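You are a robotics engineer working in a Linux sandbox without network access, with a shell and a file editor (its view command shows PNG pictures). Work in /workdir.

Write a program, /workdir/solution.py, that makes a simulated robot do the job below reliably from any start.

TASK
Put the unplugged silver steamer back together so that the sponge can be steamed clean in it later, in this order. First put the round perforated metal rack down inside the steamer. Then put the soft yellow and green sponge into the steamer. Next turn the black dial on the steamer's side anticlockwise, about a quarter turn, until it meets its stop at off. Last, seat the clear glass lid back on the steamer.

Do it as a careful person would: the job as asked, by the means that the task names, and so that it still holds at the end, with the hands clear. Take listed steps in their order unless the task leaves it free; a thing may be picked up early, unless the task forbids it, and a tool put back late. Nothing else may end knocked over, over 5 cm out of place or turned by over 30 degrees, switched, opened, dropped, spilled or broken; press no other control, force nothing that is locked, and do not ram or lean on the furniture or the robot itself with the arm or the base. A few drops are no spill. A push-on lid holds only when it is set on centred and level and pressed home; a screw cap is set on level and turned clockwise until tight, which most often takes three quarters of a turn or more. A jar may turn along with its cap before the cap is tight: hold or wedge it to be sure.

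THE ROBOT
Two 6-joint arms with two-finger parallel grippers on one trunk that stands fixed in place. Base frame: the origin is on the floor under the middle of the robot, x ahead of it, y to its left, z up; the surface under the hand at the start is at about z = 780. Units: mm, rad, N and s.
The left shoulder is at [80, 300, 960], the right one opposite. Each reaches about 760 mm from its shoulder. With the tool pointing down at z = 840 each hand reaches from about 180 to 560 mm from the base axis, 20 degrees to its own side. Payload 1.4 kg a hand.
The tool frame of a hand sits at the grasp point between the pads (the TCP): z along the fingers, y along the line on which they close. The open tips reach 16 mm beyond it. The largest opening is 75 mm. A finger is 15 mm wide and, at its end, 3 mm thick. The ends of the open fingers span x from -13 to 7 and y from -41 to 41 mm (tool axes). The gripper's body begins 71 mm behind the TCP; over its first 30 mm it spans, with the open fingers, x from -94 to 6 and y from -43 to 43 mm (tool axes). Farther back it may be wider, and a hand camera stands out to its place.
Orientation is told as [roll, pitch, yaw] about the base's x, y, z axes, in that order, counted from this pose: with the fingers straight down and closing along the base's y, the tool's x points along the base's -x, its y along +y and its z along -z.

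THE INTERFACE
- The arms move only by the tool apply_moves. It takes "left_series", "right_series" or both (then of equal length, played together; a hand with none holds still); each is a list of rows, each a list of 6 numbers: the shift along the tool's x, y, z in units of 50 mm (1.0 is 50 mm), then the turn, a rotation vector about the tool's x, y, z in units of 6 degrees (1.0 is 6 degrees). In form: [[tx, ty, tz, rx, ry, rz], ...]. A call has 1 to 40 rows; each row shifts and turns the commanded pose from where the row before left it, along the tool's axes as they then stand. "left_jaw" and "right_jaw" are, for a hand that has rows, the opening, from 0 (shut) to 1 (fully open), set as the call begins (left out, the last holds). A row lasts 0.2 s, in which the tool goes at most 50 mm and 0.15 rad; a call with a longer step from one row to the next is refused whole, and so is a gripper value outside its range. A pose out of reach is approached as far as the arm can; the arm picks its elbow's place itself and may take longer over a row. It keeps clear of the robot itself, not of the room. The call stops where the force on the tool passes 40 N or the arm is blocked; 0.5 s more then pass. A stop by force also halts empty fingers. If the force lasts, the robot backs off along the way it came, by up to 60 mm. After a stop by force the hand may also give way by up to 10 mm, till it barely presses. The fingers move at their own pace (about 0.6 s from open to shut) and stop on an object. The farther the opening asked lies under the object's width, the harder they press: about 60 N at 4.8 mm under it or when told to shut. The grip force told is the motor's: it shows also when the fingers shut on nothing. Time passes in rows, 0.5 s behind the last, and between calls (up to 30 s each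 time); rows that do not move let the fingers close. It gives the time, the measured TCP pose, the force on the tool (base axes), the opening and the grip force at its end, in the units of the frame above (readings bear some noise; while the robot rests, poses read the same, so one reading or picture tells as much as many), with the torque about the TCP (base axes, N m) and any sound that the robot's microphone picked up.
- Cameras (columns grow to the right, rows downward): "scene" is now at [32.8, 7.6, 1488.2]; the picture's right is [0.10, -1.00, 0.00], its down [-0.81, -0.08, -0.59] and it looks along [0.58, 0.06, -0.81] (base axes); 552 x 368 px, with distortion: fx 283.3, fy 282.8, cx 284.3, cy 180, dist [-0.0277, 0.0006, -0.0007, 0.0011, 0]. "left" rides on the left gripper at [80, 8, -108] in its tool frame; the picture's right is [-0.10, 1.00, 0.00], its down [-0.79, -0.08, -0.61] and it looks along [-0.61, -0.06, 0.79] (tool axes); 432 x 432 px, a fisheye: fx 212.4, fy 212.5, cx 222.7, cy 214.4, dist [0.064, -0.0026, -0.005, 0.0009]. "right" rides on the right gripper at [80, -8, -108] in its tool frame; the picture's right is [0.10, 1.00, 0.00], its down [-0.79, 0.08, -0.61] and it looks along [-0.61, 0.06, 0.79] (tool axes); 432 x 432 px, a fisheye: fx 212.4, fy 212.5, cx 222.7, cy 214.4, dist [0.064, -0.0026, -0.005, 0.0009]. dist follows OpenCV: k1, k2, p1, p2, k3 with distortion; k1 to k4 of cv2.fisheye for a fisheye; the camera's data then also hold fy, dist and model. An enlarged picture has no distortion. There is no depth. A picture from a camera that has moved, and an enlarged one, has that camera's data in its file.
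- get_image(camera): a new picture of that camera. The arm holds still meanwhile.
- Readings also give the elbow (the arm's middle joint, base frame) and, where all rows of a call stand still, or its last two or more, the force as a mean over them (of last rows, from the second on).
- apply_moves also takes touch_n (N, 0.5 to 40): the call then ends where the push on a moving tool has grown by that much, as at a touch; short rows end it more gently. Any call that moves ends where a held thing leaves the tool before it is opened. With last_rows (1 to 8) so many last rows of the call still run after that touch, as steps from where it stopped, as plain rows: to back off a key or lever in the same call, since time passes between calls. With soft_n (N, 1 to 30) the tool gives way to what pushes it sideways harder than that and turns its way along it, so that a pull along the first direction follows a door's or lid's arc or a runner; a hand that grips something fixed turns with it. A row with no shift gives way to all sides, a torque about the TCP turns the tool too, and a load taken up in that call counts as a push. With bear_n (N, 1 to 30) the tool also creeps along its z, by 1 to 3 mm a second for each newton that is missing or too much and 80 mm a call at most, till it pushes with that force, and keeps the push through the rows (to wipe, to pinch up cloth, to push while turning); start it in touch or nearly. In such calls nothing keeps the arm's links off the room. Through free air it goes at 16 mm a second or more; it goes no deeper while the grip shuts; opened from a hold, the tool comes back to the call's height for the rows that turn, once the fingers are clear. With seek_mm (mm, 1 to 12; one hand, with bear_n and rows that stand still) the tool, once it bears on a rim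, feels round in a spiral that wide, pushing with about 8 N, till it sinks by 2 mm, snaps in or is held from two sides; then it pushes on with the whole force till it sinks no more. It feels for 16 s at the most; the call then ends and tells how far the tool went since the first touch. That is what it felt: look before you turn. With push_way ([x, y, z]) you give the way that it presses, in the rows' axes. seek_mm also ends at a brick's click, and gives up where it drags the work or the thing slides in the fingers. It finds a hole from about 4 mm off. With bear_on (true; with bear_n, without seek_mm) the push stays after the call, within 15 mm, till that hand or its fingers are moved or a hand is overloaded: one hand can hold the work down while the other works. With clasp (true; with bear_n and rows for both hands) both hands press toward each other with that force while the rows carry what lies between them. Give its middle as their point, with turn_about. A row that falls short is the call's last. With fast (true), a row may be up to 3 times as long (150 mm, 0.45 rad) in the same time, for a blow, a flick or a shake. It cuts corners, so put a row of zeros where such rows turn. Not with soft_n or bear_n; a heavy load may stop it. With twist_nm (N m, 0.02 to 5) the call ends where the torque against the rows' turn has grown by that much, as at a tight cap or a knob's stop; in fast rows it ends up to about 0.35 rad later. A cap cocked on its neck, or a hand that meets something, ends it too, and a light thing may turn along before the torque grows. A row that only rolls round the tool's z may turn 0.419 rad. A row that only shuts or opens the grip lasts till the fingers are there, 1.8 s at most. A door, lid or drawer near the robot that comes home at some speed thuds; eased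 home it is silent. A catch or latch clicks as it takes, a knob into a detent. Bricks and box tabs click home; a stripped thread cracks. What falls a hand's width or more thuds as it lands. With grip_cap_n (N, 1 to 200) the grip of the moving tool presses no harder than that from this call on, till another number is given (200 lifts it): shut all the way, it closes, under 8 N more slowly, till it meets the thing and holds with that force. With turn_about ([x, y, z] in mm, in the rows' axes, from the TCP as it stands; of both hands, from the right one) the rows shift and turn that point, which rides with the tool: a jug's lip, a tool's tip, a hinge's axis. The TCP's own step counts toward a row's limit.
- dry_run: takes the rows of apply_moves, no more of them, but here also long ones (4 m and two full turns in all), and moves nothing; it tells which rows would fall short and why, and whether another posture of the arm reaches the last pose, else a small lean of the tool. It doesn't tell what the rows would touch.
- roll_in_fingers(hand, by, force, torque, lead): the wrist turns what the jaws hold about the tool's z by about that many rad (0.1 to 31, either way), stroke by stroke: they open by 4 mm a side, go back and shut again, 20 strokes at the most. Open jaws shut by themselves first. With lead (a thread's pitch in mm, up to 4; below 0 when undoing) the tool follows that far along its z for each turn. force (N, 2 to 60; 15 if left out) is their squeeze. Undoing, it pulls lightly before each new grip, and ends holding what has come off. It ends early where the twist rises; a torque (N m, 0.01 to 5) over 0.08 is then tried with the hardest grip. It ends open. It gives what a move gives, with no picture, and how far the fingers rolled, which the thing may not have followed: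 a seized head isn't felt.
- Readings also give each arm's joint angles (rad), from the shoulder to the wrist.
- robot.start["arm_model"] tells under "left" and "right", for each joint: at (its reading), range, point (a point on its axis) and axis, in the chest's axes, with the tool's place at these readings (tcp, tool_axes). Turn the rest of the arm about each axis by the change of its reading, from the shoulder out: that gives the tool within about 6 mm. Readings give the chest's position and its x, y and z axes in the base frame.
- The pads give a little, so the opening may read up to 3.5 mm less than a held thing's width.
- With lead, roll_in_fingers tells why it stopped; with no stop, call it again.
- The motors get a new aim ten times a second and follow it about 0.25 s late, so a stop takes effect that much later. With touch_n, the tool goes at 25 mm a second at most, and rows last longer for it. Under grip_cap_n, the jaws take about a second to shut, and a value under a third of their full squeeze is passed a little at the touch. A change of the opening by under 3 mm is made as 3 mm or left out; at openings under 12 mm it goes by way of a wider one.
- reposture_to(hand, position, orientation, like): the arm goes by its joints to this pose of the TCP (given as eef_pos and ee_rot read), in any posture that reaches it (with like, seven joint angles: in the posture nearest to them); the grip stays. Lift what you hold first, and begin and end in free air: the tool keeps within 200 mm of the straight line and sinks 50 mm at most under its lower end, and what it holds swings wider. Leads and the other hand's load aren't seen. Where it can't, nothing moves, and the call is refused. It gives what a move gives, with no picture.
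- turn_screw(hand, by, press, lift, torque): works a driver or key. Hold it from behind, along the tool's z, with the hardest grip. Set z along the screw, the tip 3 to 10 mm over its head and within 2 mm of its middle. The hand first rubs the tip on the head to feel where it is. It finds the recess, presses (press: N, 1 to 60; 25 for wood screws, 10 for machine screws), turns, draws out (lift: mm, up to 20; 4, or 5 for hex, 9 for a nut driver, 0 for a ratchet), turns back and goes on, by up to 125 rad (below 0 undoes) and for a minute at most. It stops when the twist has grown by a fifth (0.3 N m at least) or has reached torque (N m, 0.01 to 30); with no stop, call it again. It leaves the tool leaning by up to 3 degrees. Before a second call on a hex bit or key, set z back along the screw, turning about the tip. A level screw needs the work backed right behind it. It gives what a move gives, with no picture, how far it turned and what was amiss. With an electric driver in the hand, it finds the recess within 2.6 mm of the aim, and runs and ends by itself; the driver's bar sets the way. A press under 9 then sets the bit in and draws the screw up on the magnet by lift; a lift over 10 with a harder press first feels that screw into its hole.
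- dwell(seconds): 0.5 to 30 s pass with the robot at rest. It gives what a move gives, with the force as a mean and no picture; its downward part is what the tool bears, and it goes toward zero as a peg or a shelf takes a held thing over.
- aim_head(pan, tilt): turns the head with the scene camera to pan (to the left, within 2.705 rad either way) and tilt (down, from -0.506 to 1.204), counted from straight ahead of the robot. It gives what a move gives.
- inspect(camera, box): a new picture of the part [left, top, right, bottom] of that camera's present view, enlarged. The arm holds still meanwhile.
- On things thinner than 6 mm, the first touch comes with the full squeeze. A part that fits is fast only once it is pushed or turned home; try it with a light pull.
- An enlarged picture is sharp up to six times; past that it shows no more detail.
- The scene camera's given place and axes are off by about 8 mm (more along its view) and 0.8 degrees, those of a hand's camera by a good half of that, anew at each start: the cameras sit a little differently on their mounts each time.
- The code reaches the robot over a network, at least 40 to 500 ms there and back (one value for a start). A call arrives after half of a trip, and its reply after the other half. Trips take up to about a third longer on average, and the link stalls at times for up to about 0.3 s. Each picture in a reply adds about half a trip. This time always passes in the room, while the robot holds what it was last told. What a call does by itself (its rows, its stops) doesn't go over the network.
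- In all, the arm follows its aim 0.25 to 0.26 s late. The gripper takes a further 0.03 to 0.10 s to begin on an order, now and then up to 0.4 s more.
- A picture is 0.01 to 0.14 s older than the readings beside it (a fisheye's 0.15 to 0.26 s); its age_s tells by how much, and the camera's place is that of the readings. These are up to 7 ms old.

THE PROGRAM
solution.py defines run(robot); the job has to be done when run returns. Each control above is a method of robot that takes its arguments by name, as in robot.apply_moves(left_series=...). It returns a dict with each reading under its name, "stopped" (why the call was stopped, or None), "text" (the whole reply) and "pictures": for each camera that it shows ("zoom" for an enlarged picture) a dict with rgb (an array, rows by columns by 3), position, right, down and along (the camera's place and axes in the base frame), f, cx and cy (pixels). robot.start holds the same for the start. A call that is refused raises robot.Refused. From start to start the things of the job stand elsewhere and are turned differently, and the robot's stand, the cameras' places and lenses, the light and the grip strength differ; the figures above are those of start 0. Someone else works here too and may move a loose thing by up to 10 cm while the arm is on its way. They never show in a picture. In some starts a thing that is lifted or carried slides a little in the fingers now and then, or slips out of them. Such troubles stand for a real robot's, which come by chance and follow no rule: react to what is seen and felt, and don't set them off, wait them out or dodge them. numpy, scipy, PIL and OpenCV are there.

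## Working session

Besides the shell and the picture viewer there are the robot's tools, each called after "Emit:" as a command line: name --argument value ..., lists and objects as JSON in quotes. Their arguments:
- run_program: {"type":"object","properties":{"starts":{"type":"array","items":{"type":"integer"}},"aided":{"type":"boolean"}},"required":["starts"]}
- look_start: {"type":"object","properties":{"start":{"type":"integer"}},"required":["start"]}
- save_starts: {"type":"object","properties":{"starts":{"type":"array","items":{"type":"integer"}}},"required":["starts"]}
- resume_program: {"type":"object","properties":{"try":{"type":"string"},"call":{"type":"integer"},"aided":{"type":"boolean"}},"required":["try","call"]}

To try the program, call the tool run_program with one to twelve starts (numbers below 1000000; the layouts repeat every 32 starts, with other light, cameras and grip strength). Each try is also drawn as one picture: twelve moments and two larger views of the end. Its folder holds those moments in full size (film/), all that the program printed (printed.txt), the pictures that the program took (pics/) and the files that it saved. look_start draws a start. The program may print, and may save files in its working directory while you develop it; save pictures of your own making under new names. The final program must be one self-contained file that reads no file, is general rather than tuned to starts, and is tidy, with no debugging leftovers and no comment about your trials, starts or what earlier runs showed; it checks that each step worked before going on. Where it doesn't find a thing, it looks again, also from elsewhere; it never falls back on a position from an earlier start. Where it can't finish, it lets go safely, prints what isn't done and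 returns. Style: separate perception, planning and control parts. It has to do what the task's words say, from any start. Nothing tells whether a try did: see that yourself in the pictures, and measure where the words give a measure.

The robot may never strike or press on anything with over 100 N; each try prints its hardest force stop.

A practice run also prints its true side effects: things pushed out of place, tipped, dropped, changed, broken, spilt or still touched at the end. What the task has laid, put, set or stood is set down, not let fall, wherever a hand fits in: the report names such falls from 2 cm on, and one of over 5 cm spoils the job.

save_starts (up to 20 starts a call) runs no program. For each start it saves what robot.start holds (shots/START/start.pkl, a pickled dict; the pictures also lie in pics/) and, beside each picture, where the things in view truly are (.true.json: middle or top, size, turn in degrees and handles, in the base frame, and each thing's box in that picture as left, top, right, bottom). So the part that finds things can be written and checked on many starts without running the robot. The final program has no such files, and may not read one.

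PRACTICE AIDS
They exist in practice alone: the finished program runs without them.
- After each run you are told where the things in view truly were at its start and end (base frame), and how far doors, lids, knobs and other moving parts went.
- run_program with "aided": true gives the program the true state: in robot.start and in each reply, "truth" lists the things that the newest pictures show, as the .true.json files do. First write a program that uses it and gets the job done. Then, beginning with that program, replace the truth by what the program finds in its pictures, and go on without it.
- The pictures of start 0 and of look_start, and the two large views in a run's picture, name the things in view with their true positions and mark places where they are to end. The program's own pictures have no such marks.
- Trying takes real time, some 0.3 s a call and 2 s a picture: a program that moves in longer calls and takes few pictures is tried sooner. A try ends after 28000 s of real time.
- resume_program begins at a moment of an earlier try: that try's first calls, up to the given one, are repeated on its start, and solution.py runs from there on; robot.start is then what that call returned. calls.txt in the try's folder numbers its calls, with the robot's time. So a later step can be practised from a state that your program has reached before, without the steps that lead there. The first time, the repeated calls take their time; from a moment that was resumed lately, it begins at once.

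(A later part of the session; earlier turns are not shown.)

```bash
cd /workdir/dev; python sm.py 044 0; for s in 112 107; do echo "#### $s"; grep -v "fit \|PLUG\|TRUE dial\|TRUE sponge\|TRUE rack" ../runs/044_start$s/trace.txt | grep -B5 -A3 '!! [0-9]* stopped' | sed 's/  */ /g; s/\[ /[/g; s/\.0\([],]\)/\1/g' | cut -c1-125 | head -64; done
```

```text
91 pot [553  50] moved 8 rack [1, -2, 865] t0.0 .51/57(59) .82/45(46) .83/44(46) .92/2(0) sponge [-18, -10, 911] t dial 209.6 lid [-1, 0, 1045] t0.0
94 pot [653   0] moved 5 rack [1, -2, 865] t0.0 .55/58(58) .78/46(46) .80/45(46) .92/2(0) sponge [-25, -1, 911] t dial 209.9 lid [1, 0, 1045] t0.0
97 pot [415 -40] moved 1 rack [1, -2, 865] t0.0 .59/45(45) .75/44(45) .93/1(0) sponge [-13, 0, 911] t dial 210.0 lid [-2, 1, 1045] t0.0
105 pot [530  38] moved 4 rack [2, -2, 865] t0.0 .61/45(45) .94/0(0) sponge [-13, -1, 911] t dial 209.6 lid [0, -1, 1045] t0.0
107 pot [581 -26] moved 12 rack [2, 0, 865] t0.0 .75/45(45) .76/43(45) .95/2(0) sponge [-15, -9, 911] t dial 210.0 lid [1, 0, 1045] t0.0
108 pot [594 -11] moved 17 rack [-1, 0, 865] t0.0 .60/45(45) .89/3(0) sponge [-7, -9, 911] t dial 210.0 lid [1, -1, 1045] t0.0
109 pot [445 -47] moved 4 rack [1, -2, 865] t0.0 .75/45(45) .94/2(0) sponge [-25, -1, 911] t dial 209.8 lid [-2, -1, 1045] t0.0
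110 pot [591  -8] moved 8 rack [2, -1, 865] t0.0 .72/45(45) .93/2(0) sponge [-6, -7, 911] t dial 209.4 lid [-1, -1, 1045] t0.0
111 pot [587  40] moved 9 rack [2, -2, 865] t0.0 .64/46(45) .95/1(0) sponge [-11, 1, 911] t dial 209.3 lid [0, 0, 1045] t0.0
112 pot [603  50] moved 8 rack [3, -1, 865] t0.0 .43/58(58) .74/45(45) .78/45(45) .91/2(0) sponge [-13, -21, 911] t dial 210.0 lid [-3, -1, 1045] t0.0
113 pot [607  11] moved 9 rack [1, -2, 865] t0.0 .45/59(59) .74/45(46) .77/46(46) .92/2(0) sponge [-18, -6, 911] t dial 209.9 lid [-2, 0, 1045] t0.0
114 pot [603  50] moved 8 rack [1, -3, 865] t0.0 .66/46(45) .93/2(0) sponge [-5, -25, 911] t dial 210.0 lid [0, -1, 1045] t0.0
#### 112
 31 r both [611 -55 1011][3 42 -1] lag [1 0 10] 2 V 5.9 err 59 Fz -1 op 17.3
 TRUE steamer c [598, 49, 901] y -89.0 t 0
 32 l both [593 141 1014][2 49 0] lag [3 0 11] 2 V 8.9 err 74 Fz -12 op 16.9
 32 r both [610 -55 1010][3 42 -1] lag [2 0 11] 2 V 6.0 err 61 Fz -6 op 17.3
 TRUE steamer c [581, 46, 901] y -89.0 t 0
 !! 33 stopped in row 6 (left hand): the held thing left the tool; the commanded pose is now the measured one [('stopped in r
 33 l both [586 130 1096][-1 38 -5] lag [0 0 1] 0 V 8.9 err 0 Fz 1 op 0.0
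 33 r both [590 -57 1007][3 43 -1] lag [0 0 0] 0 V 6.0 err 0 Fz 1 op 16.9
 TRUE steamer c [581, 46, 900] y -89.0 t 0
--
 60 r both [587 -59 1011][3 46 0] lag [2 0 11] 2 V 6.4 err 60 Fz -2 op 16.9
 TRUE steamer c [576, 46, 901] y -88.0 t 1
 61 l both [572 138 1012][1 52 0] lag [4 0 11] 3 V 8.9 err 69 Fz -15 op 16.9
 61 r both [587 -58 1011][4 46 0] lag [2 0 12] 2 V 6.5 err 61 Fz -6 op 16.9
 TRUE steamer c [558, 38, 900] y -89.0 t 0
 !! 62 stopped in row 7 (left hand): the held thing left the tool; the commanded pose is now the measured one [('stopped in r
 62 l both [567 124 1085][-1 41 -4] lag [0 0 0] 0 V 8.9 err 0 Fz 1 op 0.0
 62 r both [566 -64 1007][3 48 1] lag [0 0 0] 0 V 6.5 err 0 Fz -2 op 16.9
 63 l both [567 124 1070][-1 42 -4] lag [0 0 -1] 0 V 8.9 err 2 Fz 2 op 0.0
--
 231 r both [492 -95 1010][4 43 0] lag [5 0 11] 3 V 6.0 err 62 Fz -12 op 17.3
 TRUE steamer c [499, 18, 902] y -87.0 t 1
 232 l both [496 110 1014][2 49 1] lag [10 -3 11] 3 V 9.0 err 71 Fz -14 op 16.9
 232 r both [511 -86 1009][4 43 1] lag [9 -2 12] 3 V 6.0 err 58 Fz -12 op 17.3
 TRUE steamer c [515, 25, 903] y -89.0 t 2
 !! 233 stopped in row 7 (right hand): the held thing left the tool; the commanded pose is now the measured one [('stopped in
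 233 l both [515 116 1016][0 49 2] lag [0 0 0] 0 V 9.5 err 0 Fz -9 op 16.9
 233 r both [550 -73 1058][5 34 4] lag [0 -1 0] 0 V 6.5 err 0 Fz -2 op 0.0
 TRUE steamer c [512, 29, 900] y -88.0 t 0
--
 260 r both [516 -75 1010][4 43 0] lag [5 0 12] 3 V 5.9 err 61 Fz -9 op 17.3
 TRUE steamer c [502, 30, 902] y -88.0 t 1
 261 l both [499 122 1013][2 51 1] lag [7 0 9] 3 V 9.0 err 71 Fz -9 op 16.9
 261 r both [520 -73 1022][4 41 1] lag [0 -1 0] 1 V 5.9 err 49 Fz -5 op 18.0
 TRUE steamer c [501, 32, 900] y -87.0 t 0
 !! 262 stopped in row 1 (right hand): the held thing left the tool; the commanded pose is now the measured one [('stopped in
 262 l both [494 123 1008][2 52 1] lag [0 0 0] 0 V 9.0 err 0 Fz -1 op 16.9
 262 r both [530 -68 1054][6 36 4] lag [0 0 0] 0 V 5.9 err 0 Fz -0 op 0.0
 263 l both [494 124 1007][2 52 1] lag [0 -1 -14] 1 V 9.0 err 20 Fz 9 op 16.9
--
 292 r both [526 -64 1013][4 43 1] lag [7 -2 10] 3 V 6.5 err 60 Fz -15 op 16.9
 TRUE steamer c [540, 44, 904] y -87.0 t 1
 293 l both [537 137 1015][2 49 2] lag [12 -3 7] 3 V 9.9 err 76 Fz -16 op 16.9
 293 r both [549 -61 1014][3 42 1] lag [8 -2 9] 3 V 6.7 err 62 Fz -14 op 16.9
 TRUE steamer c [550, 42, 900] y -86.0 t 0
 !! 294 stopped in row 5 (left hand): the held thing left the tool; the commanded pose is now the measured one [('stopped in 
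 294 l both [585 134 1075][-2 37 -4] lag [0 0 0] 0 V 10.0 err 0 Fz 3 op 0.0
 294 r both [560 -60 1008][3 44 -1] lag [0 0 0] 0 V 6.7 err 0 Fz -0 op 16.9
 295 l both [585 133 1058][-2 38 -4] lag [0 1 1] 0 V 10.0 err 3 Fz 1 op 0.0
#### 107
 64 r settle<stand_off_rack [563 -329 869][7 9 90] lag [-8 3 -28] 5.8 sag [0 2 1 3 1 -1] F [-2 -1 15] op 38.2
 65 r settle<stand_off_rack [562 -329 866][7 10 90] lag [-8 3 -26] 5.4 sag [0 4 1 6 2 -2] F [0 -2 22] op 37.6
 66 r settle<stand_off_rack [561 -329 863][7 10 90] lag [-7 2 -23] 4.8 sag [1 5 2 9 2 -4] F [-4 -4 28] op 37.2
 legs_shown 0.11 yaw 68
 legs_shown 0.05 yaw 8
 !! 70 stopped in row 5 (right hand): the force on the tool passed its limit at 40 N (the readings are from after the stop); 
 70 r pick_rack<put_rack [586 -327 875][8 6 90] lag [0 0 0] 0.1 sag [0 0 0 0 0 0] F [2 -2 1] op 39.4
PRINT put_rack: a move fell short: stopped in row 5 (right hand): the force on the tool passed its limit at 40 N (the reading
 71 r jaw let_go<recover [587 -328 875][8 6 90] op 40.2
--
 184 r both [489 -97 1010][-2 52 0] lag [5 0 12] 3 V 6.6 err 56 Fz -10 op 16.4
 TRUE steamer c [495, 2, 901] y -86.0 t 0
 185 l both [495 99 1010][-3 48 1] lag [7 0 12] 3 V 7.7 err 68 Fz -10 op 16.4
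 185 r both [497 -96 1045][0 47 4] lag [-2 0 -22] 3 V 7.8 err 29 Fz -3 op 17.6
 TRUE steamer c [494, 2, 900] y -86.0 t 0
 !! 186 stopped in row 1 (right hand): the held thing left the tool; the commanded pose is now the measured one [('stopped in
 186 l both [492 98 1007][-4 49 1] lag [0 0 0] 0 V 8.1 err 0 Fz -0 op 16.0
 186 r both [505 -92 1059][2 44 6] lag [0 0 0] 0 V 5.5 err 0 Fz 0 op 0.0
 187 l both [492 98 1006][-4 48 1] lag [0 0 -15] 1 V 8.1 err 21 Fz 7 op 16.0
--
 215 r both [496 -104 1016][-2 52 0] lag [9 1 6] 3 V 8.7 err 62 Fz -14 op 16.4
 TRUE steamer c [507, -5, 908] y -86.0 t 0
 216 l both [506 93 1018][-4 47 1] lag [9 0 5] 3 V 8.8 err 68 Fz -12 op 16.0
 216 r both [497 -104 1017][-2 52 0] lag [8 0 4] 2 V 9.3 err 65 Fz -13 op 16.4
 TRUE steamer c [529, -4, 900] y -85.0 t 0
 !! 217 stopped in row 7 (right hand): the held thing left the tool; the commanded pose is now the measured one [('stopped in
 217 l both [525 91 1008][-3 48 1] lag [1 0 1] 0 V 9.2 err 0 Fz -1 op 16.0
 217 r both [540 -104 1062][2 42 6] lag [0 0 0] 0 V 9.8 err 0 Fz 0 op 0.0
 218 l both [525 91 1007][-3 47 1] lag [0 0 -15] 1 V 9.2 err 21 Fz 9 op 16.0
--
 TRUE lid c [505, 293, 825] y 20.0 t 4
 297 l lift<seat_lid [505 294 853][22 33 3] lag [20 -1 29] 6.3 sag [0 0 0 0 0 0] F [0 1 -7] op 43.2
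 TRUE lid c [524, 294, 885] y 21.0 t 2
 298 l lift<seat_lid [523 293 913][22 28 1] lag [2 -1 3] 1.4 sag [0 -2 -2 -2 1 0] F [0 0 -6] op 43.2
 TRUE lid c [521, 293, 811] y 18.0 t 0
 !! 299 stopped in row 7 (left hand): the held thing left the tool; the commanded pose is now the measured one [('heard', 'th
 299 l lower_lid<seat_lid [535 293 1100][22 21 1] lag [0 1 0] 0.1 sag [0 0 0 0 0 0] F [0 -1 1] op 0.0
PRINT put_lid: a move fell short: stopped in row 7 (left hand): the held thing left the tool; the commanded pose is now the m
 300 l jaw let_go<recover [535 294 1100][22 21 1] op 70.0
```

```bash
cd /workdir; ls; wc -l src/*; cat mk.sh; ls runs | tail -20
```

```text
dev
mk.sh
pics
runs
shots
solution.py
src
src_015
src_017
src_024
src_029
src_030
src_033
src_036
src_038
start0
  148 src/a_base.py
  158 src/b_see.py
  177 src/b_things.py
  244 src/c_plan.py
  215 src/c_steps.py
  296 src/d_hand.py
  617 src/e_job.py
   90 src/hooks.py
   32 src/x1.py
   16 src/x2.py
    4 src/x3.py
   12 src/x4.py
   10 src/x5.py
   21 src/x6.py
    7 src/x7.py
   21 src/x8.py
   13 src/x9.py
 2081 total
#!/bin/sh
cd /workdir/src; cat a_base.py b_see.py b_things.py c_plan.py c_steps.py d_hand.py e_job.py "$@" > ../solution.py; python -m pyflakes ../solution.py 2>/dev/null; python -c "import ast;ast.parse(open('../solution.py').read())"
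039_start99
040_start104
040_start105
040_start96
040_start97
041_start105
042_start105
043_start105
044_start105
044_start107
044_start108
044_start109
044_start110
044_start111
044_start112
044_start113
044_start114
044_start91
044_start94
044_start97
```

```bash
cd /workdir; cat src/e_job.py
```

```text
# ---------------------------------------------------------------- the job

class Job:
    """The steps of the job. Each looks how things stand and does what is missing, so it can be taken up again."""

    def __init__(self, robot):
        self.link = Link(robot)
        self.hands = Hand(self.link, 'left'), Hand(self.link, 'right')
        self.eyes, self.things, self.steamer_home = Eyes(self.link), {}, None

    # ------------------------------------------------------------ shared moves

    def planner(self, hand, opening=None, without=None, margin=0.0):
        opening = hand.read('opening') if opening is None else opening
        return Planner(hand.arm, self.things, opening, hand.load, without, margin)

    def go(self, hand, q, jaw=None):
        """Moves through free air to a posture."""
        if hand.load is None:
            hand.sag = np.zeros(6)
        route = self.planner(hand, max(jaw or 0, hand.read('opening'))).route(hand.goal, q)
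        hand.follow(route, 40.0 if hand.load is None else 25.0, jaw)

    def rest(self, hand):
        hand.leave()
        hand.synchronise()
        hand.arm.forget_bias()
        home = plan_rest(hand.arm)
        if norm(hand.goal - home) > 0.01:
            self.go(hand, home)

    def note(self, name, T):
        before = axis(self.things[name], 0) if name in self.things else [-1, -0.4, 0]
        self.things[name] = upright(T, RESTING_Z[name])
        if name == 'steamer':
            self.things[name] = self.things[name] @ spin(math.pi * (axis(T, 0) @ before < 0))
            self.things['dial'] = self.things[name] @ DIAL

    def find(self, name):
        """Looks for a thing on the table; returns its frame, or None."""
        T = self.eyes.find(name)
        if T is not None:
            self.note(name, T)
            return self.things[name]
        if name == 'steamer':
            raise Trouble('the steamer is not to be seen')
        self.things.pop(name, None)
        return None

    def recheck(self, name):
        """Makes sure that nobody has moved a thing while the arm came near."""
        T = self.eyes.shifted(name, self.things[name])
        if T is not None:
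            self.note(name, T)
            raise Trouble(f'the {name} has been moved')

    def check_steamer(self, hand):
        """Sets the arm's bias by the steamer's rim."""
        self.eyes.sight(hand, 'steamer', self.things['steamer'])

    def take(self, hand, name, hold):
        """Notes a thing as the hand's load, if the fingers have closed on it."""
        if not hand.holds(name):
            raise Trouble(f'the fingers missed the {name}')
        hand.load, hand.source = (name, hold), (self.things.pop(name), hand.goal, hand.way_back)
        hand.way_back = []

    def lift(self, hand):
        """Raises the load straight up; the command learns its weight on the way."""
        for part in (45, 35):
            hand.follow(hand.line(Z * part), 15.0)
            hand.trim()
        if not hand.holds(hand.load[0]):
            raise Trouble(f'the {hand.load[0]} has slipped out of the fingers')

    def weigh(self, hand, reach, lean, depth, turned=False):
        """Measures the load with the scene camera and returns its frame. What the arm's bias can't explain has slid."""
        name, hold = hand.load
        T = self.eyes.measure(f'held {name}', hand.tool() @ hold, reach, lean, depth, turned)
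        if T is None:
            raise Trouble(f'the {name} is not to be seen in the fingers')
        shift = hand.arm.bias_shift + origin(T - hand.tool() @ hold)
        hand.arm.bias_shift = unit(shift) * min(norm(shift), 20)
        hand.load = name, np.linalg.inv(hand.tool()) @ T
        return T

    def nearest_hand(self, name):
        return min(self.hands, key=lambda hand: hand.arm.reach(self.things[name]))

    def put_back(self, hand):
        """Sets the load down just as it was taken up."""
        name, (thing, grasp, way_back) = hand.load[0], hand.source
        hand.leave()
        hand.synchronise()
        hand.settle(6.0, 1)
        path = Planner(hand.arm, {}, 15).line(grasp, Z * 80)[0][::-1] + [grasp]
        self.go(hand, path[0])
        hand.settle(4.0, 2)
        hand.enter(path[1:], 10.0)
        hand.sag = np.zeros(6)
        hand.follow([grasp], 6.0)
        self.things[name], hand.way_back = thing, way_back

    def plan_way_in(self, plan, hand, opening, before=None):
        path, misfit = plan(self.planner(hand, opening), None if before is None else before[-1])
        if misfit > OUT_OF_REACH:
            raise Trouble(f'the {hand.name} hand does not reach into the steamer')
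        return path

    def prepare(self):
        """Swings the arms out of the view, calibrates the cameras and finds the things."""
        for hand in self.hands:
            self.eyes.calibrate(hand, self.link.robot.start['pictures'][hand.name])
        for hand in self.hands:
            hand.follow(self.planner(hand).line(hand.goal, Z * 90)[0])
            self.rest(hand)
        rack = self.eyes.find('rack')
        if rack is not None:
            self.eyes.level_by(rack)
        for name in ('sponge', 'lid'):
            self.find(name)

    def recover(self):
        """Brings both hands clear of the work; what they still hold goes back to where it was taken from."""
        for hand in self.hands:
            if hand.load is not None and hand.holds(hand.load[0]):
                self.put_back(hand)
            if hand.unclasp is not None:
                hand.let_go(hand.unclasp)
            self.rest(hand)

    def clear_away(self):
        self.recover()
        self.return_steamer()

    # ------------------------------------------------------------ the steamer

    def draw_steamer_near(self):
        """Carries the steamer nearer if it stands too far off for the hands to reach down into it."""
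        arms = [hand.arm for hand in self.hands]
        steamer = self.find('steamer')
        if max(arm.reach(steamer) for arm in arms) > DEEP_REACH:
            target = plan_steamer_place(arms, self.things)
            if apart(target, steamer) > 15:
                self.carry_steamer(target)

    def return_steamer(self):
        """Carries the steamer back to where it stood."""
        def is_home(steamer):
            return apart(steamer, self.steamer_home) < 36 and norm(turn_between(steamer, self.steamer_home)) < rad(15)

        if self.steamer_home is not None and not is_home(self.find('steamer')):
            self.carry_steamer(self.steamer_home)
            if not is_home(self.things['steamer']):
                raise Trouble('the steamer is not back in its place')
        self.steamer_home = None

    def between_hands(self):
        return np.mean([origin(hand.tool()) for hand in self.hands], 0)

    def shift_both(self, shift, turn=0.0, pace=8.0):
        """Moves both hands as one, turning them about the point between them."""
        middle = self.between_hands()
        paths = {hand: hand.line(shift + np.cross(Z * turn, origin(hand.tool()) - middle), turn) for hand in self.hands}
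        self.link.play({hand: hand.rows_along(path, pace) for hand, path in paths.items()})

    def grasp_rim(self, target):
        """Takes the steamer by both sides of its rim, so that the hands can bring it to a frame."""
        steamer = self.things['steamer']
        far = max(steamer, target, key=lambda T: origin(T)[0])
        bearing = np.mean([hand.arm.bearing(origin(far)) for hand in self.hands])

        def approach(hand, seeds):
            way = heading(bearing + hand.arm.side * math.pi / 2)
            return plan_rim_approach(self.planner(hand, 52, 'steamer'), steamer, far, way, seeds)

        for hand in self.hands:
            self.go(hand, approach(hand, hand.arm.seeds(origin(steamer), 6, 0.0, 0.4))[0], jaw=52)
            self.check_steamer(hand)
        self.recheck('steamer')
        for hand in self.hands:
            path = approach(hand, hand.goal)
            hand.enter(path[:-2], 20.0)
            hand.settle(4.0, 2)
            hand.unclasp = 52
            hand.enter(path[-2:], 10.0)
            hand.settle(4.0, 2)
        for hand in self.hands:
            hand.grip(200)
            if not hand.holds('steamer'):
                raise Trouble("the fingers missed the steamer's rim")

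    def carry_steamer(self, target):
        """Carries the steamer to a frame with both hands, just clear of the table."""
        self.grasp_rim(target)
        start, grasp = self.things['steamer'], self.between_hands()
        if self.steamer_home is None:
            self.steamer_home = start
        shift, turn = origin(target - start), wrap(turn_between(start, target)[2], math.pi)
        stages = math.ceil(max(norm(shift), 200 * abs(turn), 1) / 30)
        for hand in self.hands:
            hand.goal = hand.posture()
            hand.bear(4.0)
        try:
            for stage in [(Z * 16, 0.0)] + [(shift / stages, turn / stages)] * stages:
                self.shift_both(*stage)
                self.bear_steamer()
            self.shift_both((shift + grasp - self.between_hands()) * [1, 1, 0])
        finally:
            self.note('steamer', moved(start, self.between_hands() - grasp))
            self.release_rim()
        self.find('steamer')

    def bear_steamer(self):
        """Shares the steamer's weight out so that both hands are at their height."""
        for _ in range(4):
            if not all(hand.holds('steamer') for hand in self.hands):
                raise Trouble("the steamer's rim has slipped out of the fingers")
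            before = np.array([hand.burden for hand in self.hands])
            for hand in self.hands:
                hand.bear(hand.burden, hand.lag()[0][2])
            if np.abs(before - [hand.burden for hand in self.hands]).max() < 0.5:
                return
            self.shift_both(0 * Z)

    def release_rim(self):
        """Sets the steamer down and draws both hands clear of it."""
        for hand in self.hands:
            hand.sag = np.zeros(6)
        self.shift_both(-16 * Z, pace=5.0)
        for hand in self.hands:
            hand.goal = hand.posture()
            hand.way_back = hand.line(Z * 35 - 70 * axis(hand.tool(), 2))
        self.shift_both(0 * Z, pace=5.0)
        for hand in self.hands:
            hand.let_go(52)
            hand.leave()
        for hand in self.hands:
            self.rest(hand)

    # ------------------------------------------------------------ the rack

    def put_rack(self):
        self.draw_steamer_near()
        if self.find('rack') is not None:
            hand = self.nearest_hand('rack')
            self.pick_rack(hand)
            self.lower_rack(hand)
        self.level_rack()

    def stand_off_rack(self, hand, rack):
        """Brings the open fingers before the plate's edge; returns the rack's frame by the nearest leg and the hold."""
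        planner = self.planner(hand, 40, 'rack')
        rack, hold, grasp = plan_rack_grasp(planner, rack)
        self.go(hand, self.planner(hand, 40).posture(pinch_goal(rack, hold, RACK_STAND_OFF, 70), grasp)[0], jaw=40)
        self.recheck('rack')
        self.eyes.sight(hand, 'rack', rack)
        hand.enter(plan_rack_approach(planner, rack, hold, hand.goal)[:1], 20.0)
        hand.settle()
        return rack, hold

    def pick_rack(self, hand):
        rack = self.things['rack']
        for _ in range(2):
            rack, hold = self.stand_off_rack(hand, rack)
            view, other = self.eyes.hand_view(hand, origin(rack) - Z * 25, 75), rack @ spin(math.pi / 3)
            if legs_shown(view, rack) >= legs_shown(view, other):
                break
            rack = other
            hand.leave()
        else:
            raise Trouble("the rack's legs are not to be made out")
        self.recheck('rack')
        planner = self.planner(hand, 40, 'rack')
        hand.unclasp = 40
        hand.enter(plan_rack_approach(planner, rack, hold, hand.goal)[1:])
        hand.settle()
        dip = -axis(hand.tool(), 2)[2]
        hand.follow(planner.line(hand.goal, Z * (2 + 70 * dip))[0], 3.0, jaw=0, grip_cap_n=200)
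        hand.grip(200)
        self.take(hand, 'rack', hold)
        self.lift(hand)

    def lower_rack(self, hand):
        hand.arm.forget_bias()
        path = self.plan_way_in(plan_rack_entry, hand, 3)
        self.go(hand, path[0])
        self.recheck('steamer')
        for reach in (30.0, 10.0):
            hand.settle(4.0)
            self.weigh(hand, reach, 0.15, reach, turned=True)
            path = self.plan_way_in(plan_rack_entry, hand, 3, path)
            hand.follow(path[:1], 15.0)
        hand.lower(path[1:], 12.0)
        hand.trim()
        hand.follow(self.planner(hand, without='steamer').line(hand.goal, -Z * 8)[0], 6.0)
        hand.let_go(14)
        hand.set_jaw(28)
        hand.leave(12.0)
        self.rest(hand)

    def look_inside(self, hand):
        """Looks into the steamer from above; returns the view, placed by the rim."""
        rim = origin(self.things['steamer'])
        self.go(hand, plan_look(self.planner(hand, 0, margin=25.0), rim - Z * 70, rim + Z * 190), jaw=0)
        self.check_steamer(hand)
        return self.eyes.hand_view(hand, rim - Z * 90, 125)

    def find_rack_inside(self, hand, before=None):
        """The rack's frame in the steamer, its x along the leg that stands highest."""
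        T, support = rack_inside(self.look_inside(hand), self.things['steamer'])
        if support < 0.3:
            raise Trouble('the rack is not to be seen in the steamer')
        frames = T @ turns_about_z(2 * math.pi, 6)
        if before is not None and tilt(T) < rad(35):
            frames = frames[np.argmax(axis(frames, 0) @ axis(before, 0))] @ turns_about_z(2 * math.pi, 3)
        return frames[np.argmax(axis(frames, 0)[:, 2])]

    def level_rack(self):
        """Presses the leaning rack down onto its feet with the shut fingers."""
        hand, other = self.hands
        rack = self.find_rack_inside(hand)
        for press in range(4):
            if tilt(rack) < rad(6):
                break
            path, short = plan_rack_press(self.planner(hand, 0), rack)
            if short > 3 and plan_rack_press(self.planner(other, 0), rack)[1] < short - 8:
                self.rest(hand)
                hand, other, rack = other, hand, self.find_rack_inside(other, rack)
                path = plan_rack_press(self.planner(hand, 0), rack)[0]
            self.go(hand, path[0], jaw=0)
            with contextlib.suppress(Trouble):
                self.check_steamer(hand)
                path = plan_rack_press(self.planner(hand, 0), rack)[0]
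            hand.enter(path[:5], 20.0)
            hand.trim()
            hand.enter(path[5:], 8.0)
            for _ in range(1 + press):
                hand.trim()
                hand.follow(hand.line(-Z * 3, stiffness=10.0), 6.0)
            hand.sag = np.zeros(6)
            hand.leave()
            rack = self.find_rack_inside(hand, rack)
        self.rest(hand)
        if tilt(rack) > rad(10):
            raise Trouble(f'the rack still leans by {math.degrees(tilt(rack)):.0f} degrees in the steamer')

    # ------------------------------------------------------------ the sponge

    def put_sponge(self):
        self.draw_steamer_near()
        steamer = self.things['steamer']
        hand = min(self.hands, key=lambda hand: hand.arm.reach(steamer))
        if self.find('sponge') is not None:
            hand = self.nearest_hand('sponge')
            bias = self.bias_over_steamer(hand)
            self.pick_sponge(hand)
            hand.arm.bias_shift, hand.arm.bias_turn = bias
            self.lower_sponge(hand)
            self.release_sponge(hand)
        inside = sponge_inside(self.look_inside(hand), steamer)
        self.rest(hand)
        if inside < 0.3:
            raise Trouble('the sponge is not to be seen in the steamer')

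    def bias_over_steamer(self, hand):
        """The arm's bias where it will take the sponge in; measured beforehand, since the sponge hides the rim."""
        rim, load = origin(self.things['steamer']), ('sponge', sponge_hold(rad(88)))
        hover = plan_sponge_entry(Planner(hand.arm, self.things, FULL_OPENING, load))[0][0]
        eye = rim + Z * 200 - 130 * heading(hand.arm.bearing(rim))
        look = plan_look(self.planner(hand, FULL_OPENING, margin=25.0), rim - Z * 30, eye, hover)
        self.go(hand, look, jaw=FULL_OPENING)
        self.check_steamer(hand)
        return hand.arm.bias_shift, hand.arm.bias_turn

    def pick_sponge(self, hand):
        sponge, choices = self.things['sponge'], []
        for hold in (sponge_hold(rad(dip)) for dip in (70, 82, 94)):
            inside = Planner(hand.arm, {'steamer': self.things['steamer']}, FULL_OPENING, ('sponge', hold))
            cost = 2 * plan_sponge_entry(inside)[1]
            choices += [(end, hold, cost) for end in sponge @ turns_about_z(2 * math.pi, 2)]
        choices.sort(key=lambda choice: choice[2])
        goals = [(pose_goal(end @ np.linalg.inv(hold)), cost) for end, hold, cost in choices]
        planner = self.planner(hand, FULL_OPENING, 'sponge')
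        index, _, ready = plan_grasp(planner, goals, hand.arm.seeds(origin(sponge), 8), 0, 80)
        sponge, hold, _ = choices[index]
        grasp = sponge @ np.linalg.inv(hold)

        def above(*lifts):
            return planner.track([pose_goal(moved(grasp, Z * lift)) for lift in lifts], hand.goal)[0]

        self.go(hand, ready, jaw=FULL_OPENING)
        self.recheck('sponge')
        self.eyes.sight(hand, 'sponge', sponge)
        hand.enter(above(60, 38), 20.0)
        hand.settle()
        self.eyes.sight(hand, 'sponge', sponge, 15.0)
        hand.follow(above(33), 10.0)
        hand.settle()
        hand.unclasp = FULL_OPENING
        hand.enter(above(15, 0), 10.0)
        hand.settle(3.0, 1)
        hand.grip(15)
        self.take(hand, 'sponge', hold)
        self.lift(hand)

    def lower_sponge(self, hand):
        path = self.plan_way_in(plan_sponge_entry, hand, FULL_OPENING)
        self.go(hand, path[0])
        self.recheck('steamer')
        hand.settle(4.0)
        T, support = SHAPES['sponge'].measure(self.eyes.hand_view(hand), hand.tool() @ hand.load[1], 15.0, 0.25, 8.0)
        if support > 0.35:
            hand.load = 'sponge', np.linalg.inv(hand.tool()) @ T
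        path = self.plan_way_in(plan_sponge_entry, hand, FULL_OPENING, path)
        hand.follow(path[:1], 15.0)
        hand.lower(path[1:], 15.0)
        hand.trim()
        hand.follow(hand.line(-Z * 9, stiffness=20.0), 6.0)

    def release_sponge(self, hand):
        """Opens wide and rises just clear; shutting the fingers there tells whether the sponge has come along."""
        down = hand.goal
        hand.let_go(FULL_OPENING)
        hand.follow(hand.way_back[:1], 8.0)
        hand.grip(15)
        if hand.read('opening') > 3:
            hand.follow([down], 8.0)
            hand.let_go(FULL_OPENING)
        hand.leave(15.0)

    # ------------------------------------------------------------ the dial

    def read_dial(self, hand):
        """Looks at the dial from the front; returns the turn of its pointer."""
        dial = self.things['dial']
        eye = origin(dial) + axis(dial, 2) * 190 + Z * 70
        self.go(hand, plan_look(self.planner(hand, 27, margin=20.0), origin(dial), eye), jaw=27)
        turn, support = dial_turn(self.eyes.hand_view(hand, origin(dial), 75), dial)
        if support < 0.4:
            if axis(dial, 2)[0] > -0.5:
                self.things['steamer'] = self.things['steamer'] @ spin(math.pi)
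            raise Trouble(f'the {hand.name} hand does not see the dial on this side')
        return max(turn, 0.0)

    def turn_dial(self):
        self.find('steamer')
        hand = min(self.hands, key=lambda hand: plan_dial(self.planner(hand, 27, 'dial'), self.things['dial'], 0.0)[2])
        for slack in (4, 4, 12, 12):
            turn = self.read_dial(hand)
            if turn > DIAL_OFF - rad(slack):
                return self.rest(hand)
            self.twist(hand, turn)
        raise Trouble('the dial does not go to its stop')

    def twist(self, hand, turn):
        """Takes the dial by its bar, which stands at a turn, and turns it against the stop."""
        dial, planner = self.things['dial'], self.planner(hand, 27, 'dial')
        away = axis(dial, 2) * 15 + Z * 35
        self.go(hand, planner.line(plan_dial(planner, dial, turn)[0][0], away)[0][-1])
        self.recheck('steamer')
        for stage, reach in enumerate((35.0, 10.0)):
            self.eyes.sight(hand, 'dial', dial @ spin(turn), reach)
            entry, turning, _ = plan_dial(planner, dial, turn)
            hand.enter(entry[stage:stage + 1])
            hand.settle()
        hand.unclasp = 27
        hand.enter(entry[2:], 8.0)
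        hand.settle(2.5, 1)
        hand.grip(30)
        if hand.read('opening') > Hand.GRIPS['dial'][1]:  # a finger has caught the hub behind the bar
            hand.follow(hand.line(axis(dial, 2) * 5), 3.0, jaw=27)
            hand.grip(30)
        if not hand.holds('dial'):
            raise Trouble("the fingers missed the dial's bar")
        with contextlib.suppress(Trouble):
            hand.follow(turning[1:], 15.0)
            hand.follow(turning[-2:-1], 15.0)
        hand.way_back = planner.line(hand.goal, axis(dial, 2) * 30 + Z * 8)[0]
        hand.way_back += planner.line(hand.way_back[-1], away)[0]
        hand.let_go(27)
        hand.leave(15.0)

    # ------------------------------------------------------------ the lid

    def seat(self):
        return moved(self.things['steamer'], -Z * LID_SKIRT)

    def is_seated(self, lid):
        return tilt(lid) < rad(1.1) and origin(lid - self.seat())[2] < 5

    def find_lid_on_steamer(self):
        self.eyes.survey(self.eyes.GAZES[0])
        lid = self.eyes.measure('lid', self.seat(), lean=0.08, turned=True)
        if lid is None:
            raise Trouble('the lid is not to be seen')
        self.things['lid'] = lid
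        return lid

    def put_lid(self):
        on_table = self.find('lid') is not None
        if on_table:
            self.find('steamer')
        elif self.is_seated(self.find_lid_on_steamer()):
            return
        self.seat_lid(self.nearest_hand('lid'), on_table)
        if not self.is_seated(self.find_lid_on_steamer()):
            raise Trouble('the lid is not down on its seat')

    def seat_lid(self, hand, on_table):
        """Carries the lid to its seat, from the table or, gripped lightly at first, from where it rides on the rim."""
        self.reach_round_knob(hand)
        hand.grip(200 if on_table else 25)
        self.take(hand, 'lid', np.linalg.inv(hand.tool()) @ self.things['lid'])
        self.lift(hand)
        if not on_table:
            hand.grip(200)
        self.lower_lid(hand)
        self.slide_lid_home(hand)
        hand.way_back = hand.line(Z * 25 - 60 * axis(hand.tool(), 2))
        hand.let_go(70)
        hand.leave(15.0)
        self.rest(hand)

    def reach_round_knob(self, hand):
        lid, goals = self.things['lid'], []
        for dip in np.radians([25, 32, 39, 46, 53]):
            hold = np.linalg.inv(frame(Z * KNOB_HEIGHT, tool_axes(0.0, dip)))
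            misfit = plan_lid_hover(Planner(hand.arm, {'steamer': self.things['steamer']}, 45), hold)[1]
            goals.append((knob_goal(lid, dip), 2 * misfit + 10 * abs(dip - rad(36))))
        planner = self.planner(hand, 70, 'lid')
        index, _, ready = plan_grasp(planner, goals, hand.arm.seeds(origin(lid), 8, 0.0, 0.5), 55, 20)

        def approach():
            grasp = planner.posture(goals[index][0], hand.goal, near=hand.goal)[0]
            return planner.line(grasp, Z * 10 - 45 * axis(hand.arm.tool(grasp), 2))[0][::-1] + [grasp]

        self.go(hand, ready, jaw=70)
        self.recheck('lid')
        facing = lid @ spin(azimuth(axis(np.linalg.inv(lid) @ hand.tool(), 2)))
        self.eyes.sight(hand, 'knob', facing)
        hand.enter(approach()[:1])
        hand.settle()
        self.eyes.sight(hand, 'knob', facing, 12.0)
        hand.unclasp = 70
        hand.enter(approach())
        hand.settle()

    def lower_lid(self, hand):
        """Carries the lid over the steamer and sets it down on the rim."""
        hand.arm.forget_bias()
        hover = plan_lid_hover(self.planner(hand), hand.load[1])[0]
        hand.follow(hand.line(Z * origin(hand.arm.tool(hover) - hand.tool())[2]), 25.0)
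        hand.settle(6.0, 1)
        self.go(hand, hover)
        self.recheck('steamer')
        free, home = Planner(hand.arm, {}, 45), origin(self.seat()) - X * LID_OVERSHOOT

        def bring_to(point, pace=6.0):
            q = free.posture(held(hand.load[1], level_goal(point)), hand.goal, near=hand.goal)[0]
            if tilt(hand.arm.tool(q) @ hand.load[1]) > rad(9):
                raise Trouble('the hand cannot hold the lid level over the steamer')
            hand.enter([q], pace)

        for lift, reach, lean, depth in ((45, 28.0, 0.14, 22.0), (18, 12.0, 0.1, 25.0), (12, 8.0, 0.06, 4.0)):
            hand.settle(5.0, 2)
            self.weigh(hand, reach, lean, depth, turned=lift > 40)
            bring_to(home + Z * lift, max(6.0, lift / 4))
        hand.settle(2.0, 2)
        with contextlib.suppress(Trouble):
            bring_to(home - Z * 2)
        lid = hand.tool() @ hand.load[1]
        self.things['lid'] = moved(self.seat(), turn=Z * turn_between(self.seat(), lid)[2])
        hand.release(70)

    def slide_lid_home(self, hand):
        """A lid whose skirt rides on the rim leans; it is drawn toward its low side till it drops in or sticks."""
        lid = self.things['lid']
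        for _ in range(7):
            lid = self.eyes.measure('held lid', lid, 8.0, 0.06, 4.0)
            if lid is None or self.is_seated(lid) or norm(hand.lag()[0][:2]) > 8:
                break
            if not hand.holds('lid'):
                hand.grip(15)
            hand.follow(hand.line(4 * unit(axis(lid, 2) * [1, 1, 0])), 3.0)
        if hand.holds('lid'):
            hand.release(70)


def attempt(step, recover=None, tries=9):
    """Runs a step; after a trouble it recovers and takes the step up again. Returns whether it got done."""
    for number in range(tries):
        try:
            if number and recover:
                recover()
            step()
            return True
        except Trouble as trouble:
            print(f'{step.__name__}: {trouble}')
    return False


def run(robot):
    job = Job(robot)
    steps = {'find the things': job.prepare,
             'put the rack in': job.put_rack,
             'put the sponge in': job.put_sponge,
             'put the steamer back': job.return_steamer,
             'turn the dial off': job.turn_dial,
             'seat the lid': job.put_lid}
    for index, step in enumerate(steps.values()):
        if not attempt(step, job.recover):
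            attempt(job.clear_away, tries=3)
            print('Not done:', ', '.join(list(steps)[index:]) + '.')
            return
```

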